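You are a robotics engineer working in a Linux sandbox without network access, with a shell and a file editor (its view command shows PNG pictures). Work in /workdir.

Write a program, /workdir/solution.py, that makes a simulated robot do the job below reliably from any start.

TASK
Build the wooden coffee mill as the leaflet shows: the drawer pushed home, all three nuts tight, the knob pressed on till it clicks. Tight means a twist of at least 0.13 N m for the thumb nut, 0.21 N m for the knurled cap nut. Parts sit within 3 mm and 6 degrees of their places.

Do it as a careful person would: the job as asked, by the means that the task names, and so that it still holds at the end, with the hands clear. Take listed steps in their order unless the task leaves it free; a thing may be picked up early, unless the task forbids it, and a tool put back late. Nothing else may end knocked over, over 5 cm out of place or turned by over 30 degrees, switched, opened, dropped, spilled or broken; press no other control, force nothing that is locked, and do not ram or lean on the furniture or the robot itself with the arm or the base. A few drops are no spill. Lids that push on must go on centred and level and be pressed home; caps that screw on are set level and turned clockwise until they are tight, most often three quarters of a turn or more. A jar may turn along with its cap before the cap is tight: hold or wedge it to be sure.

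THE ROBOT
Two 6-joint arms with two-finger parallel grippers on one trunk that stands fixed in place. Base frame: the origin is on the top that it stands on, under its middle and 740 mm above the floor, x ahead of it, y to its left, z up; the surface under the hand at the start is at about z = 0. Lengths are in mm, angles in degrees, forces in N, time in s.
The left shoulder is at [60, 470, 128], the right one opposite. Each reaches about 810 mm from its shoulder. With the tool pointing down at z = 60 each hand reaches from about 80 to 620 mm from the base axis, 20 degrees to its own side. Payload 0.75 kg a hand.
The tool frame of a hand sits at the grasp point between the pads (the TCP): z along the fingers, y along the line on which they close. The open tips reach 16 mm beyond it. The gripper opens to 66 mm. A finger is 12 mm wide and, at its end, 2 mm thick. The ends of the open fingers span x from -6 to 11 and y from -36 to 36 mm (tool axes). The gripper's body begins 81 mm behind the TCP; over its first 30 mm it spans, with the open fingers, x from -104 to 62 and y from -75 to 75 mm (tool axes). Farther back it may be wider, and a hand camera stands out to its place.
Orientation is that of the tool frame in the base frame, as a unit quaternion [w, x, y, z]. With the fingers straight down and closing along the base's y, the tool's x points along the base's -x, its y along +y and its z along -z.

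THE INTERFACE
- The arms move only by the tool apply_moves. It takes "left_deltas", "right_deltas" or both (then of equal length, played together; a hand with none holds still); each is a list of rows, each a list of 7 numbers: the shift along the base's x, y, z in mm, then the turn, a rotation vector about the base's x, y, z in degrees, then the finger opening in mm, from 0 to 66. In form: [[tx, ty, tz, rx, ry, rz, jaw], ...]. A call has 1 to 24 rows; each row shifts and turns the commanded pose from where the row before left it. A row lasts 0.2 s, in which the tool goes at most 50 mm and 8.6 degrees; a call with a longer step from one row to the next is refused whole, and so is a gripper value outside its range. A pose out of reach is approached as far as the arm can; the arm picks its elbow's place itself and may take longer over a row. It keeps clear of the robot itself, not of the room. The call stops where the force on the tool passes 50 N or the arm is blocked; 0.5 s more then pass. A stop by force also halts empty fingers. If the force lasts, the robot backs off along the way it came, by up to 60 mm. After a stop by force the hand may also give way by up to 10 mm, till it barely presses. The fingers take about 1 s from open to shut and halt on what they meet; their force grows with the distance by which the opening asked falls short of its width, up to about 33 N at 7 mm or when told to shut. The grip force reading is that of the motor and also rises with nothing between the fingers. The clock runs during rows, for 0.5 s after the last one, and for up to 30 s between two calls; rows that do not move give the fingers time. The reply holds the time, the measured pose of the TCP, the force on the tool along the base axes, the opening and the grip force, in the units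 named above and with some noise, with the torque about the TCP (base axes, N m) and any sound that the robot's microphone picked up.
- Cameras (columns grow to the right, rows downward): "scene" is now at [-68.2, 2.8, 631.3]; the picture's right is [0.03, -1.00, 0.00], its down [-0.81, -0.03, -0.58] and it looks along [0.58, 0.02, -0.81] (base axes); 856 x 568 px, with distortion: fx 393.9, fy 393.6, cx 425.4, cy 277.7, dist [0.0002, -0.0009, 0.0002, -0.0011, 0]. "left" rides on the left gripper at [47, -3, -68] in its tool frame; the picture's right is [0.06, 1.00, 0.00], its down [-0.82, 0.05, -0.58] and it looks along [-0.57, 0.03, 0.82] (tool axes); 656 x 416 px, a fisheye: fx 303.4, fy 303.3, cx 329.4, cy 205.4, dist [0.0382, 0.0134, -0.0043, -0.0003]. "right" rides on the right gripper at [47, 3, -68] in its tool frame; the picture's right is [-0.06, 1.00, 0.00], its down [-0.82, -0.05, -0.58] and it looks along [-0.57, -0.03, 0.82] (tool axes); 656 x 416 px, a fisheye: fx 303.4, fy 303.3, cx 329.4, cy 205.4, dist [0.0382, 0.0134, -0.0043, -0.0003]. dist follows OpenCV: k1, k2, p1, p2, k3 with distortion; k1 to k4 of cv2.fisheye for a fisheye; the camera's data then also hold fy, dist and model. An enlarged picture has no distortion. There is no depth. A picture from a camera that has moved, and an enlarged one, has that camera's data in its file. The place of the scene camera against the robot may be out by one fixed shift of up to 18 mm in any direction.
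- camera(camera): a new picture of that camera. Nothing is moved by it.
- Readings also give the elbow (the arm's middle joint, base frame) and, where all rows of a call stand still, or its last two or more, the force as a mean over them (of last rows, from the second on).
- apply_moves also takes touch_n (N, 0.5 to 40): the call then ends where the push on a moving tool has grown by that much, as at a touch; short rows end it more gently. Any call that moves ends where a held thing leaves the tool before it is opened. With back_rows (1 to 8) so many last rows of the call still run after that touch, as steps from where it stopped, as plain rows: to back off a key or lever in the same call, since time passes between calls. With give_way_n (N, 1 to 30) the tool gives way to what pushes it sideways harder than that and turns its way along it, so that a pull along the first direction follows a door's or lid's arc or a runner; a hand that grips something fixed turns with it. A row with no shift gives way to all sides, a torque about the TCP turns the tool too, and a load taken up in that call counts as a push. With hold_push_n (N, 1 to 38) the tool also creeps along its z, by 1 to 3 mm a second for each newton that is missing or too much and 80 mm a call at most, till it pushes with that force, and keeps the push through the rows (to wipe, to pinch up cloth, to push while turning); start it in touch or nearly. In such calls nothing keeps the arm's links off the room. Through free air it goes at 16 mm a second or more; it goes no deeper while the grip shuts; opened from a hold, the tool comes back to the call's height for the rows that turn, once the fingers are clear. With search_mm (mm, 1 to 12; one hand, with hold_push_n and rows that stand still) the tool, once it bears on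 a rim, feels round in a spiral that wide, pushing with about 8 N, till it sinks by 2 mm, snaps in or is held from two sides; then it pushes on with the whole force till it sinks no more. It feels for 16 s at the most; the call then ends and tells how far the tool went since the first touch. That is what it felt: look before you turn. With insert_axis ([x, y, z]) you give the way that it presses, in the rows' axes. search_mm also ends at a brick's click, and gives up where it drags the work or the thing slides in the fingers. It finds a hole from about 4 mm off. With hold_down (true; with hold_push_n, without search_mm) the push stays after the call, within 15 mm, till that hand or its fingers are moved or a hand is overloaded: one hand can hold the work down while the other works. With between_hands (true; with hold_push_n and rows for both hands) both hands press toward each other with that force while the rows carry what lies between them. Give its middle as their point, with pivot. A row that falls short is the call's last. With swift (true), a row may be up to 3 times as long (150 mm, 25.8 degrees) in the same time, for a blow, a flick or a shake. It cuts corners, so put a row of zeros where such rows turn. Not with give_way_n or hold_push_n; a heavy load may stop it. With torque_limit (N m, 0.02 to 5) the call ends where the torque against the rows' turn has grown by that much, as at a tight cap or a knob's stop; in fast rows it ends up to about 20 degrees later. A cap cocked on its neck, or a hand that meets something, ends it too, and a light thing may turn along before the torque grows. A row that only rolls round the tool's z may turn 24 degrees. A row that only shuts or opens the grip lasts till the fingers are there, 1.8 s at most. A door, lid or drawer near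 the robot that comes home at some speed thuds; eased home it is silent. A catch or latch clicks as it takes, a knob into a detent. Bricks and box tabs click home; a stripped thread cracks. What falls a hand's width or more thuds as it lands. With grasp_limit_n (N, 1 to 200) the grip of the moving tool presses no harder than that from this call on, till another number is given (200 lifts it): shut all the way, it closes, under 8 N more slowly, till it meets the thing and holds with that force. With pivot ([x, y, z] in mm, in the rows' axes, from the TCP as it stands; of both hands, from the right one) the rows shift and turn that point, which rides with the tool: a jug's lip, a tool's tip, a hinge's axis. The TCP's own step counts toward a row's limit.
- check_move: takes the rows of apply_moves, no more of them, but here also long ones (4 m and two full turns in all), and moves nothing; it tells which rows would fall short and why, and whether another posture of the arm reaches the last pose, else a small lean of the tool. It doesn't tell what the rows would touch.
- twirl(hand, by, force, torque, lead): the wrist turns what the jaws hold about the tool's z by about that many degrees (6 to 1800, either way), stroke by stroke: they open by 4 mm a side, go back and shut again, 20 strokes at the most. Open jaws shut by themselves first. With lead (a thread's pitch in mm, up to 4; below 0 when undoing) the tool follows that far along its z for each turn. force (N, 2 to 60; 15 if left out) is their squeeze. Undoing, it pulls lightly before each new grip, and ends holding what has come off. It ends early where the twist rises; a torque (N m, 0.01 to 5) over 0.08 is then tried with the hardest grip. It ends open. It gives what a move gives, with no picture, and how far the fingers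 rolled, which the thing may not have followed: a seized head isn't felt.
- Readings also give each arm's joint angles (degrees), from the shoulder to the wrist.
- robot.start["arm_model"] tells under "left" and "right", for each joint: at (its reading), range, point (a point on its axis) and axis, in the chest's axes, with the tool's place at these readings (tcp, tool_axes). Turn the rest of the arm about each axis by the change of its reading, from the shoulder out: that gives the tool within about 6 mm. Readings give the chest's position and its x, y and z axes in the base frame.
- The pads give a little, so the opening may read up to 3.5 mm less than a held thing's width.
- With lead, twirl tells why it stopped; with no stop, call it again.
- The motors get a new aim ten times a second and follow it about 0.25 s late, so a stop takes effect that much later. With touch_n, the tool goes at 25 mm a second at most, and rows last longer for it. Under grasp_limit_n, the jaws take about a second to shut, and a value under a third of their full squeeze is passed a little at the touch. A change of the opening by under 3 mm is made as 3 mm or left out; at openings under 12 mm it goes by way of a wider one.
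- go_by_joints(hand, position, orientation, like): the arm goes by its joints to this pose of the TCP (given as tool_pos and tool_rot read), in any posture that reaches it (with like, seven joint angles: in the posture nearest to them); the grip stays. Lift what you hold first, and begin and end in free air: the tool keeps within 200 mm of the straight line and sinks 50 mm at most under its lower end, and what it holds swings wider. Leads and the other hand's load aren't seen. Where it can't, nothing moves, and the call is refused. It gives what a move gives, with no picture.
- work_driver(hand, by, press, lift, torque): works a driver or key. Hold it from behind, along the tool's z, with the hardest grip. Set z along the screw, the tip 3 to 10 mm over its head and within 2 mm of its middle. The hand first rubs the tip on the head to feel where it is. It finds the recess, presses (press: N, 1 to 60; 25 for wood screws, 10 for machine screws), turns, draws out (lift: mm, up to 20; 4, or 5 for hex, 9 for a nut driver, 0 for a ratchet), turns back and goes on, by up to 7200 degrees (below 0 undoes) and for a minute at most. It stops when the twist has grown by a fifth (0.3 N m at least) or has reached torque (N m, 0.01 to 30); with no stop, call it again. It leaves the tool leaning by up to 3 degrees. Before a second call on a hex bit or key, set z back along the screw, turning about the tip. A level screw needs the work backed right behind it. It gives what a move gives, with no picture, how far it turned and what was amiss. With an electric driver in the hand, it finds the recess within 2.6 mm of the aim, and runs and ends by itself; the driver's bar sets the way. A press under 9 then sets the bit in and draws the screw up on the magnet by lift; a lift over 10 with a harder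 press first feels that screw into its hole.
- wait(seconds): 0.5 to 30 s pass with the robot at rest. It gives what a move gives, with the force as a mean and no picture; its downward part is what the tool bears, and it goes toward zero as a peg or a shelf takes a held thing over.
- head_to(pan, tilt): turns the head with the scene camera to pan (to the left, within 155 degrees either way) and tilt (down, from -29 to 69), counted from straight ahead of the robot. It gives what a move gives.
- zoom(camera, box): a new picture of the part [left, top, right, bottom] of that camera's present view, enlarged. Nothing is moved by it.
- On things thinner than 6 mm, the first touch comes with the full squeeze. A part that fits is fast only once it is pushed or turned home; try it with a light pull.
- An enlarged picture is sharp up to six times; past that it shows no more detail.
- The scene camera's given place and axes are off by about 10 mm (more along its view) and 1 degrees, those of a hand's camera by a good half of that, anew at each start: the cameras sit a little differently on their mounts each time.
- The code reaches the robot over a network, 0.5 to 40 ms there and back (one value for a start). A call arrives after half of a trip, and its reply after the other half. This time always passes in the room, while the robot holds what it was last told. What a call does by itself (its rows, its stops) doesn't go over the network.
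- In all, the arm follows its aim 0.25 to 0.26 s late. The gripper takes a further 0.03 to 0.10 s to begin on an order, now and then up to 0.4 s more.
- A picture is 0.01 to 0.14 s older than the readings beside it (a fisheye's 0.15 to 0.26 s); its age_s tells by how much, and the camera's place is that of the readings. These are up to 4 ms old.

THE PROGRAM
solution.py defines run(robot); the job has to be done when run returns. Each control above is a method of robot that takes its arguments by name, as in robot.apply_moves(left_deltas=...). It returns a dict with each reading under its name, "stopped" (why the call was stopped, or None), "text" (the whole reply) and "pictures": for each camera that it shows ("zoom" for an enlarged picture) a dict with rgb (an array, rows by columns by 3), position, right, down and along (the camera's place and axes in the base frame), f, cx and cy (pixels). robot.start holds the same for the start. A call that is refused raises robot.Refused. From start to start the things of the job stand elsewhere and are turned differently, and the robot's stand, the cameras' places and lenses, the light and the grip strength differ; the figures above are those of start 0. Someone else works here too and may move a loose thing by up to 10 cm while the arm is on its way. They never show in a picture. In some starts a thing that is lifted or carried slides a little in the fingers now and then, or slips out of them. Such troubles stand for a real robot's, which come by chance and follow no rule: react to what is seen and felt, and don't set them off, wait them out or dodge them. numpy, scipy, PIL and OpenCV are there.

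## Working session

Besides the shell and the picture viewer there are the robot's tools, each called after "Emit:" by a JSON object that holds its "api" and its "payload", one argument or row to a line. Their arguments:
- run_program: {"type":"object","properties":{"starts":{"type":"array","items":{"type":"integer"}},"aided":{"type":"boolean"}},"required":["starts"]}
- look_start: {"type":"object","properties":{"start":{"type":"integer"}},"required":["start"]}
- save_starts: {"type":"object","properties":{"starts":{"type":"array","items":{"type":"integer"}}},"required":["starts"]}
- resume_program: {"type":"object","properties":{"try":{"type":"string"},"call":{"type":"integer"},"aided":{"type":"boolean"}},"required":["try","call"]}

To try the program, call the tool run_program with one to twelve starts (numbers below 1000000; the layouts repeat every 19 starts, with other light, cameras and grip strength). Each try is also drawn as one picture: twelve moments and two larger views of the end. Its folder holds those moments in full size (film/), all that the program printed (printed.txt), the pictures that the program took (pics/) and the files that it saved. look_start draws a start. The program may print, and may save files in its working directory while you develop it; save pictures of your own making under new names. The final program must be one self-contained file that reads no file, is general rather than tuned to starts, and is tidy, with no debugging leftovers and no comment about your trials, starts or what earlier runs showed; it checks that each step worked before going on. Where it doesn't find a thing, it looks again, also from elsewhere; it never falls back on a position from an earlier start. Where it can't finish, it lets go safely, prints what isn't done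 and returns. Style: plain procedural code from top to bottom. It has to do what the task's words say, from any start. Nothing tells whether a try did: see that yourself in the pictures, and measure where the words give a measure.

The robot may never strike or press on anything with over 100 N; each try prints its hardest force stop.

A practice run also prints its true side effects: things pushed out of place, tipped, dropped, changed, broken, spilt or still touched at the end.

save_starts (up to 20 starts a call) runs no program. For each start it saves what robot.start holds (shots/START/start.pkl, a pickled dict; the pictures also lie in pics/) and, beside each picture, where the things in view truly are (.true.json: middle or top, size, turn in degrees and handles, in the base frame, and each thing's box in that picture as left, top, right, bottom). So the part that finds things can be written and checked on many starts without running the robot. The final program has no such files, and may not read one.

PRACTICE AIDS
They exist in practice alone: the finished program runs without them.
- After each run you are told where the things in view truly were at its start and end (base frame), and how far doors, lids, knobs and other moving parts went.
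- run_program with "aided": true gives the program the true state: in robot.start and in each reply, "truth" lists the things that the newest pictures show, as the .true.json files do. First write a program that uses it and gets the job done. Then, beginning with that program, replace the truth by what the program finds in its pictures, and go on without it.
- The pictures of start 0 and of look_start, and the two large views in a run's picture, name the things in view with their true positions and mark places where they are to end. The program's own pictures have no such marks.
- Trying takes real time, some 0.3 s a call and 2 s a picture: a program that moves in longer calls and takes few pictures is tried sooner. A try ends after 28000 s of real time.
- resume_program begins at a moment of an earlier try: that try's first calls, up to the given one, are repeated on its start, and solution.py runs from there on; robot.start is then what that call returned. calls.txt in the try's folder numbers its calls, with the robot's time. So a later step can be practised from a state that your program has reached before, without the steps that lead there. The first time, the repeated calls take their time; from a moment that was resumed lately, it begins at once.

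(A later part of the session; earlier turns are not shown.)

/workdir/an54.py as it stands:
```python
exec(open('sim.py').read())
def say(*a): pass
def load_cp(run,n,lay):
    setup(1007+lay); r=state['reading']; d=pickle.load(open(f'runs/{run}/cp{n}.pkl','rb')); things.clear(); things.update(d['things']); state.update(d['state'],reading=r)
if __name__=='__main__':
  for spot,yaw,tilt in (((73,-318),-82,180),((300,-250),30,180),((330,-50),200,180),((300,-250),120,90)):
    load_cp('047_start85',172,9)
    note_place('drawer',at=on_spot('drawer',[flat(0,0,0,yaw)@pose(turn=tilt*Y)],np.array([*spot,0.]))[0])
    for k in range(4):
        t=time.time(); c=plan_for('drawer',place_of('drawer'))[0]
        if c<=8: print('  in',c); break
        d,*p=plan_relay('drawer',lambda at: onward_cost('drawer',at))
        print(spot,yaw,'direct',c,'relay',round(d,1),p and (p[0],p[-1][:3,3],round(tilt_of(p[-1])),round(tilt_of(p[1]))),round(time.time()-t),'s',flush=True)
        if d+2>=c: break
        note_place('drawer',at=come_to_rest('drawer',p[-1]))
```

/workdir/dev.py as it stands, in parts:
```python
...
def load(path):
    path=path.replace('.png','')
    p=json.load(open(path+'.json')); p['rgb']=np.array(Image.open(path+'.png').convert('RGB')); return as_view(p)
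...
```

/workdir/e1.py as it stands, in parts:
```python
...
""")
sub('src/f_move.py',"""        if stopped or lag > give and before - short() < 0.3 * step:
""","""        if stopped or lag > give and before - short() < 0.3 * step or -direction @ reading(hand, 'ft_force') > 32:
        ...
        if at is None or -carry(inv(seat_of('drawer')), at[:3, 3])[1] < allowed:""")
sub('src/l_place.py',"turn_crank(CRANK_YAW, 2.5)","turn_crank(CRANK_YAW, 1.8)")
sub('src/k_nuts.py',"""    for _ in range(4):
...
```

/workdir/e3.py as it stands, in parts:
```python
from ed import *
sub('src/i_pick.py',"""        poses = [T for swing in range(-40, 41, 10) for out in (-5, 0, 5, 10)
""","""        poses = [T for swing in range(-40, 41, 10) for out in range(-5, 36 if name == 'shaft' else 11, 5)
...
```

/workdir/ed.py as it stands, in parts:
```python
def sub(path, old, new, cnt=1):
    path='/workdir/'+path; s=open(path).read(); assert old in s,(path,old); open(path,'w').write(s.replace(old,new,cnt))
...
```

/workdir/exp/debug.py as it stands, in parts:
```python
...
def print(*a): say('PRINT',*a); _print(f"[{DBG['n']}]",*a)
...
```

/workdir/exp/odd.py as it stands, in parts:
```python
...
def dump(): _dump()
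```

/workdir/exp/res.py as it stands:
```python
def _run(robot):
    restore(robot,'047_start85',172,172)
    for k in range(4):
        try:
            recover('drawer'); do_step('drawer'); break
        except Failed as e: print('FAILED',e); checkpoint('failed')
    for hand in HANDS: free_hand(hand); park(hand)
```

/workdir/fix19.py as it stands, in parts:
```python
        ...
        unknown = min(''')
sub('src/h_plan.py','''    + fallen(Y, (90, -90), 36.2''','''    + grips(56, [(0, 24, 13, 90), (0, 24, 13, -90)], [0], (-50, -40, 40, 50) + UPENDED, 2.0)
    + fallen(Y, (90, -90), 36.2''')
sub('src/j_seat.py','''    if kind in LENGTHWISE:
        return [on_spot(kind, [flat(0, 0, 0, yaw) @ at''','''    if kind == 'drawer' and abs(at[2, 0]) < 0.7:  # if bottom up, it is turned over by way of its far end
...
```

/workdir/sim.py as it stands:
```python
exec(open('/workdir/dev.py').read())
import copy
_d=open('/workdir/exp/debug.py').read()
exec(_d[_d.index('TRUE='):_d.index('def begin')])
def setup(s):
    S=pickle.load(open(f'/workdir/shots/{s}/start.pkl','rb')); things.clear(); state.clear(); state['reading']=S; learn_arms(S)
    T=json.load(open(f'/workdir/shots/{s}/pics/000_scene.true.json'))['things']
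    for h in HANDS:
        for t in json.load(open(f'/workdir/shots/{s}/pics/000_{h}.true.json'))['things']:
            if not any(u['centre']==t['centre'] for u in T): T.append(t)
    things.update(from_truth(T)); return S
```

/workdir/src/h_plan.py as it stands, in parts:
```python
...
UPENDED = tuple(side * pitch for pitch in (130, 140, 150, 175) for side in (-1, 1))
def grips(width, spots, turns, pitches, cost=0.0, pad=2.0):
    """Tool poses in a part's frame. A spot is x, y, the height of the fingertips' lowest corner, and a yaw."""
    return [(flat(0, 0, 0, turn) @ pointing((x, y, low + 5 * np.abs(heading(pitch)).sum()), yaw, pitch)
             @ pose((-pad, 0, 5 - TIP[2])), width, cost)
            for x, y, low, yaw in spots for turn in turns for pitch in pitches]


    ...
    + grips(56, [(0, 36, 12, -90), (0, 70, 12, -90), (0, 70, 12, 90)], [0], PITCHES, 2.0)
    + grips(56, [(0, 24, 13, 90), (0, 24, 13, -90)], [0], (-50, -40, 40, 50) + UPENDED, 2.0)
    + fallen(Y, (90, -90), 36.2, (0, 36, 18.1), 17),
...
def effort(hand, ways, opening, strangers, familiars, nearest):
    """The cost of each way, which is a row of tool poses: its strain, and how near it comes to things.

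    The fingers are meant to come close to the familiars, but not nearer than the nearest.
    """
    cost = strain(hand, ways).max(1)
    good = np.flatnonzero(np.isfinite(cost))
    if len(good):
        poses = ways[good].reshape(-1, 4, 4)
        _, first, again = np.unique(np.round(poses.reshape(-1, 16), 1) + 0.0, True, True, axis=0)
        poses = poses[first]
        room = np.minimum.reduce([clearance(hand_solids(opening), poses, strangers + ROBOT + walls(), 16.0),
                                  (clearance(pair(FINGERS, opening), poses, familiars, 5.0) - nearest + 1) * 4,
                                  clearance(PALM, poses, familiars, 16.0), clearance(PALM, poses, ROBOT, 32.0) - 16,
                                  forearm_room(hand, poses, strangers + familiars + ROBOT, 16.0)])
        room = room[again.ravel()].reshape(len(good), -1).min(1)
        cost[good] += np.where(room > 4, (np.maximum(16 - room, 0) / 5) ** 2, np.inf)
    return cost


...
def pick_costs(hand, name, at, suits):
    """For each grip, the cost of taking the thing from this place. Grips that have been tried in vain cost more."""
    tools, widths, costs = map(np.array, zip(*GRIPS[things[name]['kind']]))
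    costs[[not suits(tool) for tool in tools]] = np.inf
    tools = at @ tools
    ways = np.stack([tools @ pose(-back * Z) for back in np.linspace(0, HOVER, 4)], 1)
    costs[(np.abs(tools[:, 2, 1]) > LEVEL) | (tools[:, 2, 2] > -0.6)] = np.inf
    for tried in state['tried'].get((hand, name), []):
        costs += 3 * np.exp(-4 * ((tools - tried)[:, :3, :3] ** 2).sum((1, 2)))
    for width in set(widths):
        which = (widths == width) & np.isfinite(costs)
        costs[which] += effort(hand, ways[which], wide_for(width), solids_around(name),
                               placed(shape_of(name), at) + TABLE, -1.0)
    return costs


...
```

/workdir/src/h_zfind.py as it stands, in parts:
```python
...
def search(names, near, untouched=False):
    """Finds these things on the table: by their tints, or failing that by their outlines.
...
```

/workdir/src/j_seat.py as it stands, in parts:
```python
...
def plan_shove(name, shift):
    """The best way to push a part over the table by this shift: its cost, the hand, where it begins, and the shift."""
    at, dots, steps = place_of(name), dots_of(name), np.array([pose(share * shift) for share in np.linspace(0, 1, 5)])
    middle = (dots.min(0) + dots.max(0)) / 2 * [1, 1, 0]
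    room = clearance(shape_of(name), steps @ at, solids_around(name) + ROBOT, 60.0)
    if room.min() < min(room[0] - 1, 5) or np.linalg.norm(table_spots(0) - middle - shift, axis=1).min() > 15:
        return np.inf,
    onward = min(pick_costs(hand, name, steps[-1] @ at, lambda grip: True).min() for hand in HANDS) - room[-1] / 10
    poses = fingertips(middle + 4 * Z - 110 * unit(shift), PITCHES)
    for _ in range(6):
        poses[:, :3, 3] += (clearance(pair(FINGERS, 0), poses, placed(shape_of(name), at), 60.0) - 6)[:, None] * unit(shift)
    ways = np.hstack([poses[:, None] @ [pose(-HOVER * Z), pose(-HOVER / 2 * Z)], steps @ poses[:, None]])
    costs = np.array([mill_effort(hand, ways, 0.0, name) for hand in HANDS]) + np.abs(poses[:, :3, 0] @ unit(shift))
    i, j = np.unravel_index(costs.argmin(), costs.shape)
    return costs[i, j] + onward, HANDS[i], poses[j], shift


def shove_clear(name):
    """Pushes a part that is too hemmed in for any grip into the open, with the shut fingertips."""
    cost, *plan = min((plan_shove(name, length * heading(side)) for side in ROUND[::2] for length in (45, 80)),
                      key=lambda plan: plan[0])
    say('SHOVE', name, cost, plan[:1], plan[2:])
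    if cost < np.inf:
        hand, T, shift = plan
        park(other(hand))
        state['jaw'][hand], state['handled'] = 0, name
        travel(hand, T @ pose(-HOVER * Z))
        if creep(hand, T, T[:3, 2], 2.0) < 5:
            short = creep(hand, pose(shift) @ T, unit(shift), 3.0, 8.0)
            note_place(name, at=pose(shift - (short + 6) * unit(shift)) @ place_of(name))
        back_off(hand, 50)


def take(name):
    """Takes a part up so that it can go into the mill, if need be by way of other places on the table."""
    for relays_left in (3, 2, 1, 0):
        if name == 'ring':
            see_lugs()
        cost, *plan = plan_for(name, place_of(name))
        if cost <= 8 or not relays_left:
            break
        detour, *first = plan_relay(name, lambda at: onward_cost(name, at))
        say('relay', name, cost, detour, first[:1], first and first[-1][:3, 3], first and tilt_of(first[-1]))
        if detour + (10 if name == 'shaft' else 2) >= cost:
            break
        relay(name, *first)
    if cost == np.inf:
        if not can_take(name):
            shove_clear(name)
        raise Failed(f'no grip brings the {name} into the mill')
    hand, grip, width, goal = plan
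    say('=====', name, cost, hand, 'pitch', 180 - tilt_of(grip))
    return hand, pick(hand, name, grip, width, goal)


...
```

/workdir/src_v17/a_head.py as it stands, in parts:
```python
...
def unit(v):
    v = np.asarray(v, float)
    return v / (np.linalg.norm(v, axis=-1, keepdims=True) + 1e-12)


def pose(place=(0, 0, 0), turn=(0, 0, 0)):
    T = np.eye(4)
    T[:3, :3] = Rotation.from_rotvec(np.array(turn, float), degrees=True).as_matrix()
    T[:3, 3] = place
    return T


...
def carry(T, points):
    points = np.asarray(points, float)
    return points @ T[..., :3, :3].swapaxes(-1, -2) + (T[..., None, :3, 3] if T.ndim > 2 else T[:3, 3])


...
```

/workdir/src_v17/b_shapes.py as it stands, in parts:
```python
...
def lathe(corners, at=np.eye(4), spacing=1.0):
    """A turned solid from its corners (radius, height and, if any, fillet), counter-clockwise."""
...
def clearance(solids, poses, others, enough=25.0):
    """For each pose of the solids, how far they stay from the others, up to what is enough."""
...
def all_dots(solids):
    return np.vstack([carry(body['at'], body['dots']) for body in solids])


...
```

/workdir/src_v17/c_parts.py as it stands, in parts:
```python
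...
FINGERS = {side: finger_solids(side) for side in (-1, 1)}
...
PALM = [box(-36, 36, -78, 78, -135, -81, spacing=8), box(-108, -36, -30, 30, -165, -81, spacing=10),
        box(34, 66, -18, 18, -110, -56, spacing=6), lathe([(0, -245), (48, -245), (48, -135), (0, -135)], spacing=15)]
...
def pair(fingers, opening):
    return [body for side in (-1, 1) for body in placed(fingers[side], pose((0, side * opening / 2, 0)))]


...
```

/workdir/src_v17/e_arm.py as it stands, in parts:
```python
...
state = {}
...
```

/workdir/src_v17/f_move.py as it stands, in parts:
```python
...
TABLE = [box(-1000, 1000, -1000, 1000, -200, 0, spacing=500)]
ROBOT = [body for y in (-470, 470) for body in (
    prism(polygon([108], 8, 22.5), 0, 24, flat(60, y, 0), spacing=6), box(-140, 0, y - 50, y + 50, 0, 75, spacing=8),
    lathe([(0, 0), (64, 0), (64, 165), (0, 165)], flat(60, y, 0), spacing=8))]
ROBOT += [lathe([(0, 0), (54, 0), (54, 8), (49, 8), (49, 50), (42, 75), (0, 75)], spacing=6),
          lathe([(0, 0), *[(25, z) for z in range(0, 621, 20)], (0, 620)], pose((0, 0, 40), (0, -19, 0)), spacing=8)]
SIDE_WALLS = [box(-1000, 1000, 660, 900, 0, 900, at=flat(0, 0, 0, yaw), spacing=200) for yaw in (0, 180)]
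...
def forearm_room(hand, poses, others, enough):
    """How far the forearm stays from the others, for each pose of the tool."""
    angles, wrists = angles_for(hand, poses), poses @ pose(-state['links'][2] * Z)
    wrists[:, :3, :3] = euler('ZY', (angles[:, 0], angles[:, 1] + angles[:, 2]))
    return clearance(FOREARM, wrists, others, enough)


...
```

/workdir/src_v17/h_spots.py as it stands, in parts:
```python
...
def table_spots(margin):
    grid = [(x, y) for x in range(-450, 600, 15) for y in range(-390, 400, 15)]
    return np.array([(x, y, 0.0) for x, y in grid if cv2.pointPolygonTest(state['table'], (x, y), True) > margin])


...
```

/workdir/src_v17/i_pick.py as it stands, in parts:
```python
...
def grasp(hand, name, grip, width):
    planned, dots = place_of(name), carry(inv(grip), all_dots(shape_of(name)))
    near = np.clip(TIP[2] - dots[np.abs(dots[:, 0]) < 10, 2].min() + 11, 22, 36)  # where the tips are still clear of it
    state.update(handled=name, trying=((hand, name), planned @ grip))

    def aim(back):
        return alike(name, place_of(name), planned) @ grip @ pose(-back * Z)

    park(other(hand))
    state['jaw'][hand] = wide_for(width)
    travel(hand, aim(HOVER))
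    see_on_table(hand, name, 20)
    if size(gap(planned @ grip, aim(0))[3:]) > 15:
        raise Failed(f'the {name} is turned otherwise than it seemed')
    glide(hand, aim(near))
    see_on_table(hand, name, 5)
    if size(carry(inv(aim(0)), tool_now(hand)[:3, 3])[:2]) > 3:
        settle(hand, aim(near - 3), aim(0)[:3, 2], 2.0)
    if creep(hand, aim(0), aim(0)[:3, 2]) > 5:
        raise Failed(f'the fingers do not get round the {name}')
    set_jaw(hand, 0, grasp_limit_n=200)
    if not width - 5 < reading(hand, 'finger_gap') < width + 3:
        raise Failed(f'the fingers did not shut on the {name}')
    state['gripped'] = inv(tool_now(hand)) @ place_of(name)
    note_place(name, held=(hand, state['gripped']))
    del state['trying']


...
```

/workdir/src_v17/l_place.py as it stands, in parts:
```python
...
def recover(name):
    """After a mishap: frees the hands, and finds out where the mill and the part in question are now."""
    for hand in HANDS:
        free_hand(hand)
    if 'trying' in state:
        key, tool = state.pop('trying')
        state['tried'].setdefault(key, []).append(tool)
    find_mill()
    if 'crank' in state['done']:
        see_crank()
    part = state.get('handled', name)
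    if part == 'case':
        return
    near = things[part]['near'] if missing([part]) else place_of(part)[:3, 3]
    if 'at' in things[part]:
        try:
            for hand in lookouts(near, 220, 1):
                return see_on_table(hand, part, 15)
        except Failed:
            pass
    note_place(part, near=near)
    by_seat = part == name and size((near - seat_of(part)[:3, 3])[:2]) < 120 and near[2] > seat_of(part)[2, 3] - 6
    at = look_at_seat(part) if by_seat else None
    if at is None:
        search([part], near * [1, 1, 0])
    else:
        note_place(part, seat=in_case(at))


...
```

```bash
cd /workdir && cat > an56.py <<'E'
exec(open('sim.py').read())
import re
setup(1016)
D=[]
for Ts,jaw,r in pickle.load(open('runs/050_start9/body.pkl','rb')):
    m=re.search(r"\(row (\d+): the arm would meet the robot's body; short by ([\d.]+)",r)
    if not m or int(m[1])<7: continue
    k=int(m[1])-5; T=Ts[k].copy(); T[:3,3]+=unit(Ts[0,:3,3]-Ts[1,:3,3])*min(7,float(m[2]))*.6
    c=[min(clearance(S,T[None],[b],90.)[0] for S in SS) for SS in ([PALM],[pair(FINGERS,jaw)]) for b in ROBOT[:3]]
    D.append((T,jaw,c))
print(len(D)); C=np.array([d[2] for d in D])
print(np.percentile(C,[0,10,25,50,75,90,100],axis=0))
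cur=np.minimum(C[:,:3].min(1)-16,C[:,3:].min(1))
print('current room at block',np.percentile(cur,[0,10,25,50,75,90,100]))
for i in np.argsort(-cur)[:60:3]: print(D[i][0][:3,3]-[60,-470,0],D[i][0][:3,2],D[i][1],C[i].round())
pickle.dump(D,open('kc.pkl','wb'))
E
python3 an56.py
```

```text
430
[[  1.95  12.01 -32.34  -4.79  19.   -21.12]
 [ 40.89  50.66 -17.16  14.9   54.99  14.8 ]
 [ 57.62  73.35   0.    23.87  77.17  26.45]
 [ 76.95  90.    15.28  32.29  90.    36.54]
 [ 90.    90.    25.28  39.81  90.    45.07]
 [ 90.    90.    40.91  45.05  90.    52.38]
 [ 90.    90.    66.06  76.58  90.    85.36]]
current room at block [-48.34 -33.16 -16.    -0.88   8.23  17.28  38.59]
[131.12  76.95  68.47] [-0.65  0.29 -0.71] 25.0 [90. 90. 62. 39. 90. 62.]
[ 11.32 131.62  76.03] [-0.49 -0.51 -0.71] 66.0 [90. 90. 54. 34. 90. 36.]
[107.31 109.34  42.25] [ 0.16 -0.69 -0.71] 25.0 [86. 90. 61. 32. 90. 64.]
[142.62  67.64  44.31] [-0.02 -0.71 -0.71] 25.0 [76. 90. 58. 31. 90. 65.]
[ 62.13 116.65  66.73] [ 0.06 -0.7  -0.71] 66.0 [90. 90. 53. 29. 89. 36.]
[ -4.96 145.41  66.51] [-0.6  -0.37 -0.71] 66.0 [85. 90. 51. 27. 84. 38.]
[152.87  11.3   22.8 ] [-0.35  0.61 -0.71] 25.0 [57. 90. 52. 25. 90. 60.]
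[ 91.51 104.88  72.76] [-0.07 -0.49 -0.87] 40.0 [90. 90. 41. 38. 90. 50.]
[-69.62 136.32  39.59] [-0.26 -0.43 -0.87] 25.0 [86. 69. 41. 24. 62. 54.]
[158.8    9.72  22.2 ] [-0.24 -0.44 -0.87] 40.0 [71. 90. 45. 23. 90. 50.]
[ 40.28 152.5   39.17] [-0.71 -0.04 -0.71] 40.0 [62. 90. 45. 22. 90. 53.]
[123.7   77.99  24.3 ] [-0.17 -0.69 -0.71] 25.0 [67. 90. 47. 21. 90. 60.]
[135.52  32.11  51.4 ] [-0.58 -0.4  -0.71] 66.0 [90. 90. 62. 19. 90. 49.]
[158.82  44.26  38.64] [-0.04 -0.5  -0.87] 66.0 [78. 90. 37. 18. 90. 42.]
[151.15  49.56  29.53] [-0.32  0.38 -0.87] 25.0 [69. 90. 33. 25. 90. 54.]
[137.89  19.65  69.11] [-0.37  0.34 -0.87] 66.0 [90. 90. 33. 29. 90. 28.]
[185.77  30.64  15.68] [ 0.11  0.49 -0.87] 66.0 [43. 90. 31. 20. 90. 35.]
[108.52  62.52  78.33] [-0.44 -0.24 -0.87] 66.0 [90. 90. 31. 43. 90. 49.]
[ 12.   138.59  64.66] [-0.44 -0.24 -0.87] 66.0 [90. 90. 31. 25. 89. 28.]
[ 16.48 138.13  28.54] [-0.63 -0.33 -0.71] 25.0 [62. 90. 39. 14. 90. 49.]
```

```bash
cd /workdir && cat > an57.py <<'E'
exec(open('sim.py').read())
D=pickle.load(open('kc.pkl','rb'))
F=[];P=[]
for T,jaw,c in D:
    for out,S in((F,pair(FINGERS,jaw)),(P,PALM)):
        d=carry(T,all_dots(S))-[60,-470,0]; out.append(np.c_[np.hypot(d[:,0],d[:,1]),d[:,2]])
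C=np.array([d[2] for d in D]); cur=np.minimum(C[:,:3].min(1)-16,C[:,3:].min(1))
res=[]
for zc in range(20,130,10):
  for h in (0,20,40,60):
    f=lambda d: np.hypot(d[:,0],np.maximum(np.abs(d[:,1]-zc)-h,0)).min()
    a=np.array([f(d) for d in F]); b=np.array([f(d) for d in P])
    for off in (-10,0,10,20,30):
        m=np.minimum(a,b+off); R=np.percentile(m[cur>4],92); room=np.minimum(m-R+4,cur)
        res.append((-room.mean(),zc,h,off,R,np.percentile(m,[5,25,50,75,95,100]).round()))
res.sort(key=lambda r:r[0]); print(cur.mean())
for r in res[:6]+[r for r in res if r[3]==0][:4]: print(r)
E
python3 an57.py
```

```text
-3.962993729633931
(np.float64(16.075180681879463), 20, 0, 20, np.float64(139.69667524487696), array([106., 116., 122., 130., 139., 148.]))
(np.float64(16.088647086171225), 20, 0, 30, np.float64(140.0381320371562), array([109., 117., 123., 130., 140., 148.]))
(np.float64(16.094932653795), 30, 0, 30, np.float64(136.58534869896803), array([105., 113., 119., 126., 136., 143.]))
(np.float64(16.346704779762412), 30, 0, 20, np.float64(136.44098849808566), array([101., 112., 118., 126., 136., 143.]))
(np.float64(16.377852509026415), 40, 0, 30, np.float64(133.7651807955788), array([101., 109., 116., 122., 133., 140.]))
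(np.float64(16.409289400948364), 20, 20, 30, np.float64(133.7651807955788), array([101., 109., 116., 122., 133., 140.]))
(np.float64(17.57422255706348), 30, 0, 0, np.float64(131.79174491147384), array([ 84., 105., 114., 122., 133., 141.]))
(np.float64(17.848001474135543), 20, 0, 0, np.float64(136.72401002665552), array([ 91., 109., 119., 127., 138., 145.]))
(np.float64(17.899249677182038), 40, 0, 0, np.float64(127.78720528896397), array([ 77.,  99., 110., 118., 129., 136.]))
(np.float64(17.92499023919148), 20, 20, 0, np.float64(127.78720528896397), array([ 77.,  99., 110., 118., 129., 136.]))
```

```bash
cd /workdir && grep -n "tried\|trying" src/*.py | cut -c1-140; python3 - <<'E'
from ed import *
sub('src/f_move.py','ROBOT = [body for y in (-470, 470)','ARM_FEET = [body for y in (-470, 470)')
sub('src/f_move.py','''ROBOT += [lathe([(0, 0), (54, 0), (54, 8), (49, 8), (49, 50), (42, 75), (0, 75)], spacing=6),
          lathe([(0, 0), *[(25, z) for z in range(0, 621, 20)], (0, 620)], pose((0, 0, 40), (0, -19, 0)), spacing=8)]''','''POLE = [lathe([(0, 0), (54, 0), (54, 8), (49, 8), (49, 50), (42, 75), (0, 75)], spacing=6),
        lathe([(0, 0), *[(25, z) for z in range(0, 621, 20)], (0, 620)], pose((0, 0, 40), (0, -19, 0)), spacing=8)]
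ROBOT = ARM_FEET + POLE''')
sub('src/h_plan.py','''                                  forearm_room(hand, poses, strangers''','''                                  clearance(pair(FINGERS, opening), poses, ARM_FEET, 36.0) / 2.25,
                                  forearm_room(hand, poses, strangers''')
sub('src/h_plan.py',"grips(56, [(0, 24, 13, 90), (0, 24, 13, -90)], [0], (-50, -40, 40, 50) + UPENDED, 2.0)","grips(56, [(0, y, 13, yaw) for y in (24, 70) for yaw in (90, -90)], [0], (-50, -40, 40, 50) + UPENDED, 2.5)")
sub('src/h_plan.py',"""    for tried in state['tried'].get((hand, name), []):
        costs += 3 * np.exp(""","""    for taker, tried in state['tried'].get(name, []):
        costs += 3 * (taker == hand) * np.exp(""")
sub('src/i_pick.py',"trying=((hand, name), planned @ grip))","trying=(name, hand, planned @ grip))")
sub('src/l_place.py',"""        key, tool = state.pop('trying')
        state['tried'].setdefault(key, []).append(tool)""","""        fumbled, *how = state.pop('trying')
        state['tried'].setdefault(fumbled, []).append(how)""")
sub('src/j_seat.py',"""    if room.min() < min(room[0] - 1, 5) or np.linalg.norm(table_spots(0) - middle - shift, axis=1).min() > 15:
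""","""    off_table = np.linalg.norm(table_spots(0) - middle - shift, axis=1).min() > 15
    if room.min() < min(room[0] - 1, 5) or off_table or dots[:, 2].max() > 80:
""")
sub('src/j_seat.py',"""    for relays_left in (3, 2, 1, 0):
""","""    if len(state['tried'].get(name, [])) in (3, 5):
        shove_clear(name)
    for relays_left in (3, 2, 1, 0):
""")
E
./build.sh exp/debug.py exp/full.py exp/res.py && python3 chk.py; timeout 500 python3 an54.py
```

```text
src/h_plan.py:104:    """For each grip, the cost of taking the thing from this place. Grips that have been tried in vain cost more."""
src/h_plan.py:110:    for tried in state['tried'].get((hand, name), []):
src/h_plan.py:111:        costs += 3 * np.exp(-4 * ((tools - tried)[:, :3, :3] ** 2).sum((1, 2)))
src/i_pick.py:66:    state.update(handled=name, trying=((hand, name), planned @ grip))
src/i_pick.py:88:    del state['trying']
src/l_place.py:96:    if 'trying' in state:
src/l_place.py:97:        key, tool = state.pop('trying')
src/l_place.py:98:        state['tried'].setdefault(key, []).append(tool)
src/l_place.py:148:    state.update(robot=robot, reading=robot.start, head=np.eye(4), clicked=False, done=[], tried={})
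2802 solution.py
unused ['finger_solids', 'finger_screen', 'Image', 'begin', 'again']
(73, -318) -82 direct inf relay 128.2 ('right', array([  62.25, -231.07,   40.2 ]), 180, 30) 3 s
(73, -318) -82 direct inf relay 16.8 ('right', array([  47.41, -220.05,   94.  ]), 90, 40) 4 s
(73, -318) -82 direct 8.051393058266495 relay 7.1 ('right', array([   8.93, -242.24,    0.  ]), 0, 142) 1 s
(300, -250) 30 direct inf relay 16.5 ('right', array([ 294.9, -345. ,   94. ]), 90, 40) 5 s
(300, -250) 30 direct 8.04945634522494 relay 7.0 ('right', array([ 268.05, -345.  ,    0.  ]), 0, 142) 1 s
(330, -50) 200 direct inf relay 26.4 ('right', array([  10.58, -204.8 ,   94.  ]), 90, 5) 3 s
(330, -50) 200 direct 8.05784362105689 relay 7.1 ('right', array([   8.93, -242.24,    0.  ]), 0, 142) 1 s
(300, -250) 120 direct inf relay 5.1 ('right', array([ 341.8 , -376.53,   19.78]), 43, 90) 1 s
  in 2.0071462518056986
```

```bash
cd /workdir && python3 - <<'E'
from ed import *
sub('src/j_seat.py',"[])) in (3, 5):","[])) > 2:")
sub('src/j_seat.py',"""        hand, T, shift = plan
""","""        hand, T, shift = plan
        state['tried'].pop(name, None)
""")
E
./build.sh exp/debug.py exp/full.py exp/res.py && python3 chk.py
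```

```text
2803 solution.py
unused ['finger_solids', 'finger_screen', 'Image', 'begin', 'again']
```

Emit:
{"api": "resume_program", "payload": {
  "try": "047_start85",
  "call": 172,
  "aided": true
}}

```text
start 85: the program ran to its end; ended at 574 s after 115 calls; force stops 0; side effects: none; picture: runs/051_start85/film.png
truly, at the start (base frame, mm): mill case middle [392.0, 51.0, 76.0], turned 171.0 degrees; burr shaft middle [208.0, 332.0, 53.0], turned -87.0 degrees; ring burr middle [314.0, 450.0, 7.0], turned -11.0 degrees; mill hopper middle [353.0, 314.0, 23.0], turned 166.0 degrees; bearing bridge middle [257.0, 227.0, 3.0], turned 170.0 degrees; nylon collar middle [146.0, 106.0, 4.0], turned 67.0 degrees; notched wheel middle [452.0, -217.0, 2.0], turned 36.0 degrees; mill crank middle [229.0, 81.0, 10.0], turned -35.0 degrees; mill drawer middle [71.0, -265.0, 18.0], turned 170.0 degrees; thumb nut middle [291.0, 518.0, 4.0], turned 13.0 degrees; thumb nut middle [73.0, 132.0, 4.0], turned 102.0 degrees; knurled cap nut middle [292.0, -216.0, 7.0], turned 141.0 degrees; crank knob middle [339.0, -67.0, 12.0], turned -97.0 degrees; shaft block middle [387.0, 188.0, 25.0], turned -89.0 degrees; leaflet middle [607.0, 37.0, 130.0], turned -90.0 degrees
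truly, at the end (base frame, mm): mill case middle [182.0, -29.0, 76.0], turned 84.0 degrees; burr shaft middle [208.0, 332.0, 53.0], turned -87.0 degrees; ring burr middle [314.0, 450.0, 7.0], turned -11.0 degrees; mill hopper middle [353.0, 314.0, 23.0], turned 166.0 degrees; bearing bridge middle [257.0, 227.0, 3.0], turned 170.0 degrees; nylon collar middle [146.0, 106.0, 4.0], turned 67.0 degrees; notched wheel middle [452.0, -217.0, 2.0], turned 36.0 degrees; mill crank middle [94.0, 240.0, 10.0], turned -96.0 degrees; mill drawer middle [206.0, -32.0, 30.0], turned 84.0 degrees; thumb nut middle [291.0, 518.0, 4.0], turned 13.0 degrees; thumb nut middle [73.0, 132.0, 4.0], turned 102.0 degrees; knurled cap nut middle [292.0, -216.0, 7.0], turned 141.0 degrees; crank knob middle [347.0, -153.0, 12.0], turned 170.0 degrees; shaft block middle [387.0, 188.0, 25.0], turned -89.0 degrees
[287] END shaft [361.7  11.9 -81. ] yaw 0.0 tilt 0 @287 ring [490.2 -81.2 -88.5] yaw 85.0 tilt 0 @287 hopper [ 359.  -134.2  -80. ] yaw 0.0 tilt 0 @287 bridge [ 262.4  -47.8 -136. ] yaw 86.0 tilt 0 @287 collar [ 130.5   49.9 -146.3] yaw 0.0 tilt 0 @287 wheel [-158.7 -288.2 -159. ] yaw 0.0 tilt 0 @287 crank [ 238.3   81.1 -169. ] yaw 120.0 tilt 0 @287 thumb nut+ [  98.7  125.2 -146. ] yaw 0.0 tilt 0 @287 cap nut [-174.5 -128.9 -182.4] yaw 0.0 tilt 0 @287 knob [-146.1 -246.4 -182.6] yaw 0.0 tilt 84 @287 drawer [-0.5 -0.2  0. ] yaw 0.0 tilt 0 @287
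[287] real time 210 {'go_by_joints': (4, 4), 'camera': (9, 11), 'apply_moves': (84, 140), 'zoom': (17, 18), 'head_to': (1, 1)} began 06:34:06
```

```bash
cd /workdir; cat src/k_nuts.py; python3 lg.py 47_94 1095 1115 | cut -c1-170
```

```text
# ---------------------------------------------------------------- the nuts

STROKE = 163.0  # the wrist rolls from this far one way to this far the other
THREAD = 1.2
NUT_OPENING = 34.5
HOLD = -16.0 * Z  # the force with which the other hand holds the case down
TWIST = {'thumb nut': 0.33, 'cap nut': 0.42}  # what the wrist should read; its friction is part of that


def roll_to(hand, angle, **options):
    return roll(hand, angle - angles_now(hand)[5], **options)


def twist_of(hand):
    return -np.array(reading(hand, 'ft_torque')) @ tool_now(hand)[:3, 2]


def see_nut(hand, name):
    close = hand_view(hand, dots_of(name), 25)
    see_mill([hand_view(hand), close])
    if see_seated(name, close, (0.7, 0.7, 2, 1, 1, 20), 3, FACETS[things[name]['kind']]) < 0.12:
        raise Failed(f'the {name} is not on its thread')
    say('nut', gap(seat_of(name), place_of(name)))


def centre_on(hand, name, within, pad=0.0):
    """Sets the open fingers round the nut, with its axis this far along their pads."""
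    T = pointing(place_of(name)[:3, 3] * [1, 1, 0] + (seat_of(name)[2, 3] + 4 + TIP[2]) * Z,
                 bearing(-tool_now(hand)[:3, 0])) @ pose(-pad * X)
    miss = gap(T, tool_now(hand))
    say('off', miss)
    if size(miss[:2]) > within or not -2.5 < miss[2] < 2.5 + 0.7 * height_of(name):
        settle(hand, T, within=1.0)
        relax(hand)
        say('off', gap(T, tool_now(hand)))


def start_nut(name):
    """Sets a nut on the end of its thread, where it sinks by a few mm. Returns the hand, which is still round it."""
    hand, _ = take(name)
    for wrist in (-150, -70, 10, -110):
        goals = turned_ways(name, seat_of(name))
        tools = tool_for(name, goals)
        costs = np.minimum(mill_effort(hand, np.array(lifts(5)) @ tools[:, None], NUT_OPENING), 50)
        lower_onto(hand, name, goals[np.argmin(costs + np.abs(angles_for(hand, tools)[:, 5] - wrist) / 10)],
                   SEATS[name][2], 2.0)
        sight(hand, name)
        miss, held = gap(seat_of(name), place_of(name)), things[name]['held'][1]
        say('rel', gap(seat_of(name), alike(name, place_of(name), seat_of(name))), 'held', held[:3, 3], tilt_of(held))
        if size(miss[:2]) < 2.4 and miss[2] < 7.8:
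            note_place(name, seat=in_case(lifted(seat_of(name), miss[2])))
            if size(held[:2, 3]) > 2.5 or tilt_of(held) < 175:
                let_go(hand, name, seat=things[name]['seat'])
                centre_on(hand, name, 0.0)
            return hand
        rise(hand, 20)
    raise Failed(f'the {name} does not go on its thread')


def grip_nut(hand, name, force):
    set_jaw(hand, 0, grasp_limit_n=force)
    if reading(hand, 'finger_gap') < 17:
        raise Failed(f'the fingers did not shut on the {name}')


def roll_back(hand, name):
    """Rolls the open fingers back round the nut, after a look that they are still centred on it."""
    see_nut(hand, name)
    centre_on(hand, name, 2.5)
    roll_to(hand, -STROKE)


def run_down(hand, name):
    """Turns a nut down its thread, stroke by stroke, till it bears."""
    for _ in range(14):
        if state['jaw'][hand]:
            centre_on(hand, name, 2.0)
            grip_nut(hand, name, 15)
        before, height = angles_now(hand)[5], height_of(name)
        stopped = roll_to(hand, STROKE, step=23.5 if height > 2 else 12, torque_limit=0.1)['stopped']
        if stopped and name != 'cap nut':
            press(other(hand), angles_now(other(hand)), HOLD)
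        set_jaw(hand, NUT_OPENING)
        note_place(name, seat=in_case(lifted(seat_of(name), max(0, height - THREAD * (angles_now(hand)[5] - before) / 360))))
        roll_back(hand, name)
        if stopped and height_of(name) < 4.5:
            return
    raise Failed(f'the {name} does not run down its thread')


def tighten(hand, name):
    wanted = TWIST[things[name]['kind']]
    for _ in range(6):
        see_nut(hand, name)
        centre_on(hand, name, 1.2, 2.0)
        grip_nut(hand, name, 200)
        firm, twists = reading(hand, 'finger_gap'), [0.0]
        while twists[-1] < wanted and angles_now(hand)[5] < STROKE - 10 and reading(hand, 'finger_gap') > firm - 2:
            roll(hand, 8, 4.1)
            twists.append(twist_of(hand))
        say('twists', (100 * np.array(twists)).round())
        roll(hand, -3)
        set_jaw(hand, NUT_OPENING)
        if twists[-1] >= wanted:
            return
        roll_back(hand, name)
    raise Failed(f'the {name} does not get tight')


def reach_nut(hand, name, wrist):
    """Brings the open fingers down round a nut on its thread, with the wrist rolled this far."""
    def aim(height):
        at = place_of(name)[:3, 3]
        return pointing(at + (height + 4 + TIP[2]) * Z, bearing(at - state['shoulder'][hand]) - wrist)

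    park(other(hand))
    state['jaw'][hand] = NUT_OPENING
    travel(hand, aim(30))
    see_nut(hand, name)
    creep(hand, aim(0), -Z, 2.0)
    centre_on(hand, name, 1.5)


def brace(hand, name, spots, pitches):
    """Brings the shut fingertips to the handiest of these spots, clear of the other hand that is to turn the nut.

    A spot is a point in the case's frame, the side from which the fingers come, and a cost.
    """
    case = place_of('case')
    ways = [(pointing(point, side + 180, pitch), cost) for point, side, cost in spots for pitch in pitches]
    rolls = np.array(spun(np.eye(4), ROUND)) @ pose(-TIP)
    poses, costs = np.concatenate([case @ T @ rolls for T, _ in ways]), np.repeat([cost for _, cost in ways], len(rolls))
    costs = costs + poor_sight(hand, poses @ pose(-50 * Z), carry(case, 110 * Z))
    swept = [lathe([(0, 0), (28, 0), (32, 17), (70, 77), (112, 100), (112, 212), (0, 212)], seat_of(name), spacing=8)]
    for some in np.array_split(np.argsort(costs + strain(hand, poses))[:4000], 8):
        totals = costs[some] + mill_effort(hand, np.stack([poses[some], poses[some] @ pose(-50 * Z)], 1), 0.0)
        totals += beyond(-clearance(hand_solids(0), poses[some], swept), -22, -12)
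        if totals.min() < np.inf:
            break
    else:
        raise Failed('the other hand does not reach the mill')
    T = in_case(poses[some[totals.argmin()]])
    say('bar', totals.min(), angles_for(hand, case @ T), 180 - tilt_of(case @ T), T[:3, 3])
    travel(hand, case @ T @ pose(-50 * Z))
    see_mill([hand_view(hand)], 15)
    set_jaw(hand, 0)
    T = place_of('case') @ T
    creep(hand, T, T[:3, 2], 2.0, 25.0)
    note_place('case', at=case)


def bar_crank(hand):
    """Sets the fingers in the crank's way, so that the shaft can't turn along with the cap nut."""
    crank = things['crank']['seat']
    spots = [(carry(crank, 5 * Z) + 70 * heading(side), side, 0.0) for side in ROUND if abs(wrap(side - yaw_of(crank))) > 30]
    brace(hand, 'cap nut', spots, (55, 62, 70, 78))


def hold_case(hand, name):
    """Presses on the case's top, so that the case can't turn along with a thumb nut. A corner holds worst."""
    points = [(i * x, j * y, 86) for x, y in ((12, 47), (33, 46), (49, 44), (51, 25)) for i in (-1, 1) for j in (-1, 1)]
    spots = [(point, bearing(point) + side, min(map(abs, point)) / 22) for point in points for side in range(-60, 61, 20)]
    brace(hand, name, spots, (42, 50, 58, 66))
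    creep(hand, lifted(tool_now(hand), -14), -Z, give=3.0)
    press(hand, angles_now(hand), HOLD)


def unbrace(hand):
    press(hand, angles_now(hand), 0 * Z)
    relax(hand)
    back_off(hand, 60)


def note_crank(yaw):
    """Notes which way the crank points in the case's frame; the shaft and the knob turn with it."""
    note_place('shaft', seat=SEATS['shaft'][1] @ flat(0, 0, 0, yaw - CRANK_YAW))
    for name in ('crank', 'knob'):
        if 'seat' in things[name]:
            note_place(name, seat=in_case(seat_of(name)))


def see_crank():
    """Finds which way the crank points."""
    for hand in lookouts(seat_of('crank')[:3, 3]):
        view = hand_view(hand)
        try:
            see_mill([view], 20)
        except Failed:
            continue
        poses = [seat_of('crank') @ flat(0, 0, 0, yaw) for yaw in range(0, 360, 3)]
        solids = SHAPES['crank'] + placed(SHAPES['knob'], SEATS['knob'][1]) * ('seat' in things['knob'])
        at, share = fit_among(solids, poses, view, 2.0, (0.5, 0.5, 0.5, 0.7, 0.7, 6), solids_around('crank', 'knob'))
        say('crank', share, yaw_of(at), yaw_of(in_case(at)))
        if share > 0.14:
            return note_crank(yaw_of(in_case(at)))
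    raise Failed('the crank is not where it was')


def turn_crank(yaw, within):
    """Turns the shaft by the tight cap nut till the crank points this way in the case's frame."""
    hand = nearer_hand(seat_of('crank')[:3, 3])
    for _ in range(6):
        see_crank()
        turn = wrap(yaw_of(things['crank']['seat']) - yaw)
        if abs(turn) < within:
            return
        reach_nut(hand, 'cap nut', -turn / 2)
        set_jaw(hand, 0, grasp_limit_n=15)
        roll(hand, turn, 6.0)
        set_jaw(hand, NUT_OPENING, grasp_limit_n=200)
        note_crank(yaw)
        rise(hand, 30)
    raise Failed('the crank does not turn')


def corner_toward(hand):
    """The way, in the case's frame, to that corner of its base which is nearest to the hand's shoulder."""
    toward = bearing(carry(inv(place_of('case')), state['shoulder'][hand]))
    return toward - wrap(toward - 45, 90)


def screw_on(name):
    if 'seat' in things[name]:
        hand = nearer_hand(seat_of(name)[:3, 3])
        reach_nut(hand, name, -150)
    else:
        hand = start_nut(name)
    if name == 'cap nut':
        bar_crank(other(hand))
    else:
        hold_case(other(hand), name)
    try:
        run_down(hand, name)
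        tighten(hand, name)
    finally:
        unbrace(other(hand))
    rise(hand, 50)
    if name == 'cap nut':
        park(other(hand))
        see_crank()


def put_knob():
    hand = nearer_hand(place_of('knob')[:3, 3])
    if plan_for('knob', place_of('knob'))[0] > 8:
        turn_crank(corner_toward(hand), 10)
    state['clicked'] = False
    slide_on('knob')


def press_knob():
    """Presses harder and harder till the knob clicks. It is over a corner of the base then, so the mill won't tip."""
    hand = nearer_hand(seat_of('crank')[:3, 3])
    turn_crank(corner_toward(hand), 8)

    def aim(height):
        return pointing(carry(seat_of('knob'), (KNOB_HEIGHT + height) * Z), bearing(-T[:3, 0])) @ pose(-TIP)

    cost, _, T = easiest(hand, fingertips(carry(seat_of('knob'), (KNOB_HEIGHT + 4) * Z), [0]), lifts(0, 25))
    if cost == np.inf:
        raise Failed('no hand gets over the knob')
    travel(hand, aim(28))
    close = hand_view(hand, dots_of('knob'), 20)
    see_mill([hand_view(hand), close])
    see_seated('crank', close)
    set_jaw(hand, 0)
    creep(hand, aim(8), -Z, 2.0)
    settle(hand, aim(8))
    creep(hand, aim(-6), -Z, give=3.0)
    angles = angles_now(hand)
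    say('contact', gap(aim(0), tool_now(hand)))
    for force in range(4, 53, 4):
        if press(hand, angles, -force * Z)['stopped'] or state['clicked']:
            break
    say('pressed', force, gap(tool_at(hand, angles), tool_now(hand)))
    press(hand, angles, 0 * Z)
    relax(hand)
    rise(hand, 30)
    if not state['clicked']:
        raise Failed('the knob does not click')
[1095] move left 7 cmd [16.8 -22 -86] got [15.1 -23 -83] at [283 119 231] F [.1 -.5 4] gap 35.1
[1097] fit mix share 0.41 moved [-.4 -.2 1.6 0 .1 .2] 0.7s
[1097] fit cap nut share 0.38 moved [.4 .4 -.3 -.4 .5 4.2] 0.4s
[1097] nut [.7 .6 -.5 .6 1.4 -136]
[1098] move left 5 cmd [0 .5 -8.8] got [2.1 .4 -10.8] at [285 119 220] F [2.6 -2.7 3.7] gap 35.1
[1099] move left 5 cmd [-3.2 -.5 -8.6] got [-3 -.9 -15.2] at [282 118 205] F [6.2 -10.5 3.5] gap 35.1
[1100] move left 3 cmd [2.3 1.5 -.7] got [.3 -.2 -2.6] at [283 118 202] F [7.5 -11.2 2.8] gap 35.1
[1100] off [-.9 -.7 -1 -.2 .1 0]
[1101] move left 3 cmd [0 0 0] got [.6 .7 0] at [283 119 202] F [4.6 -6.9 1.1] gap 21.9 {'grasp_limit_n': 15}
[1102] roll 74 q [-59 23 69 4.3 91 38] at [283 119 202] F [6.6, -12.3, 2.9] T [0.28, 0.07, 0.01] 21.6 16.3
[1103] move left 3 cmd [0 0 0] got [0 0 0] at [283 119 202] F [5.9 -10.7 2.3] gap 34.8 {'grasp_limit_n': 200}
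[1104] move left 6 cmd [.9 -1.8 33] got [-.1 -.9 35] at [283 118 237] F [-1.9 3.5 -6.3] gap 34.8
[1105] move left 8 cmd [-19.6 27 81] got [-15.3 25 76] at [268 143 314] F [.8 -1.5 -4.6] gap 34.8
[1106] move left 3 cmd [0 0 0] got [-.1 -.1 .1] at [268 143 314] F [1.4 -2.9 -4.3] gap 65.6
[1107] fit mix share 0.39 moved [.2 -.1 -2 -.1 -0 -.5] 0.7s
[1107] crank 0.4071800619294377 35.556072084276245 61.73061133411708
[1108] move left 10 cmd [68 94 -48] got [75 97 -31] at [343 240 283] F [8.4 -4.5 4.3] gap 65.6
[1110] fit mix share 0.41 moved [-1.9 -1.8 .9 .2 .3 .3] 0.6s
[1110] SEAT knob 0.48 [1.7 1.2 .9 -.5 .6 5.4]
[1110] CHECKPOINT knob resume at 1108 2000.6
[1112] move left 28 cmd [-140 -243 -154] got [-151 -236 -170] at [191 4.4 113] F [-.6 5.1 2.6] gap 65.6
[1114] fit mix share 0.36 moved [1.2 1 -.6 -.8 -.2 .3] 0.8s
[1114] SEAT drawer 0.32 [.1 -.9 .1 -.5 .3 .1]
[1114] PRINT The mill is built.
[1115] move left 23 cmd [81 474 106] got [93 466 116] at [284 470 229] F [6.7 -.7 3.9] gap 65.6
[1115] CHECKPOINT resume at 1115 2015.6
[1115] PRINT END crank [-2.2 -.2 1] yaw 2.0 tilt 0 @1115 knob [-3.1 1 .4] yaw 0.0 tilt 0 @1115 drawer [-.2 -.6 0] yaw 1.0 tilt 0 @1115
[1115] PRINT real time 4316 {'zoom': (292, 609), 'go_by_joints': (41, 85), 'apply_moves': (634, 2267), 'camera': (134, 186), 'head_to': (14, 34)} began 04:23:29
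```

```bash
cd /workdir; for d in runs/047_* runs/041_*; do echo -n "$d: "; tac $d/log.txt | sed '/pressed/q' | tac | grep -E "\] crank |  roll" | awk '{ if ($2=="crank") printf "[%.1f] ", $5; else printf "roll %s ", $3}'; grep "SEAT knob" $d/log.txt | tail -1 | cut -d' ' -f4- | cut -c1-40; done; grep -n "^def roll" -A16 src/e_arm.py src/f_move.py
```

```text
runs/047_start81: [136.1] roll 76 [61.0] 0.48 [ 1.04  0.1  -0.08  0.08  0.56 -0.9
runs/047_start82: [135.1] roll 75 [59.5] 0.49 [ 0.66  0.22  0.36 -0.41  0.41 -0.0
runs/047_start83: [-46.6] roll -107 [60.6] 0.25 [ 0.42 -0.58  0.25  0.56  1.06  0.2
runs/047_start84: [47.3] roll -13 [60.2] 0.32 [ 0.79 -0.12  0.83  0.2   1.55  2.7
runs/047_start85: runs/047_start86: [-134.5] roll 166 [67.0] roll 7 [59.5] 0.34 [ 0.94 -0.58 -0.53  0.13  1.48 -2.4
runs/047_start87: [-135.0] roll 165 [61.3] 0.45 [ 0.95 -0.4   2.01 -0.24  0.17 -2.1
runs/047_start88: [133.3] roll 73 [61.5] 0.48 [ 1.    0.54  0.58 -0.08  0.36  1.9
runs/047_start90: [136.7] roll 77 [61.9] roll 2 [57.2] roll -3 [58.5] 0.48 [ 1.88  0.56  0.5  -0.12  0.82 -2.3
runs/047_start92: [134.0] roll 74 [61.3] 0.48 [ 0.47  0.34  0.98 -0.34  0.29  2.2
runs/047_start94: [134.1] roll 74 [61.7] 0.48 [ 1.72  1.22  0.9  -0.46  0.64  5.4
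runs/047_start96: [-41.7] roll -102 [59.2] 0.43 [ 0.7  -1.66  0.06  0.57  0.58 -1.3
runs/041_start63: [131.5] roll 71 [60.9] 0.51 [ 2.13 -0.18  0.27 -0.07  1.03 -1.0
runs/041_start66: [131.6] roll 72 [58.3] [58.2] [58.8] 0.3 [ 0.13 -1.02  3.39  1.12  0.35 -0.15
runs/041_start70: runs/041_start71: [134.1] roll 74 [59.8] 0.47 [ 2.6   0.33  0.4  -0.4   1.21  0.0
runs/041_start73: [132.8] roll 73 [61.9] roll 2 [60.3] 0.49 [ 1.43 -1.5   1.02 -0.21  0.59  2.6
runs/041_start74: [177.6] [129.7] roll 70 [64.8] roll 5 [60.0] 0.56 [ 2.25  0.08  1.16  0.02  1.07 -0.0
runs/041_start75: [133.5] roll 73 [59.1] 0.5 [ 1.29  1.44  1.49 -0.16  0.1   0.57
runs/041_start76: [136.8] roll 77 [61.1] 0.5 [ 0.12 -0.01  0.8  -0.17 -0.16 -0.01
runs/041_start77: [-46.2] roll -106 [59.5] 0.49 [ 1.45 -1.24 -0.18  0.19  1.05 -2.2
runs/041_start78: [134.6] roll 75 [61.4] 0.46 [ 1.19  0.88 -1.05 -0.66  0.7  -0.0
runs/041_start79: [139.4] roll 79 [62.0] roll 2 [56.4] roll -4 [58.5] 0.21 [ 0.19 -0.18  0.37  0.41  1.03  0.0
runs/041_start80: [-45.0] roll -105 [59.5] 0.5 [ 1.04 -1.21  0.28  0.2   0.66  1.49
src/e_arm.py:172:def roll(hand, angle, step=23.5, **options):
src/e_arm.py-173-    """Turns the last joint alone; clockwise as seen from behind the hand."""
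src/e_arm.py-174-    count = int(abs(angle) / step) + 1
src/e_arm.py-175-    return play(hand, [np.r_[0, 0, 0, state['command'][hand][:3, 2] * angle / count]] * count + [STILL], **options)
```

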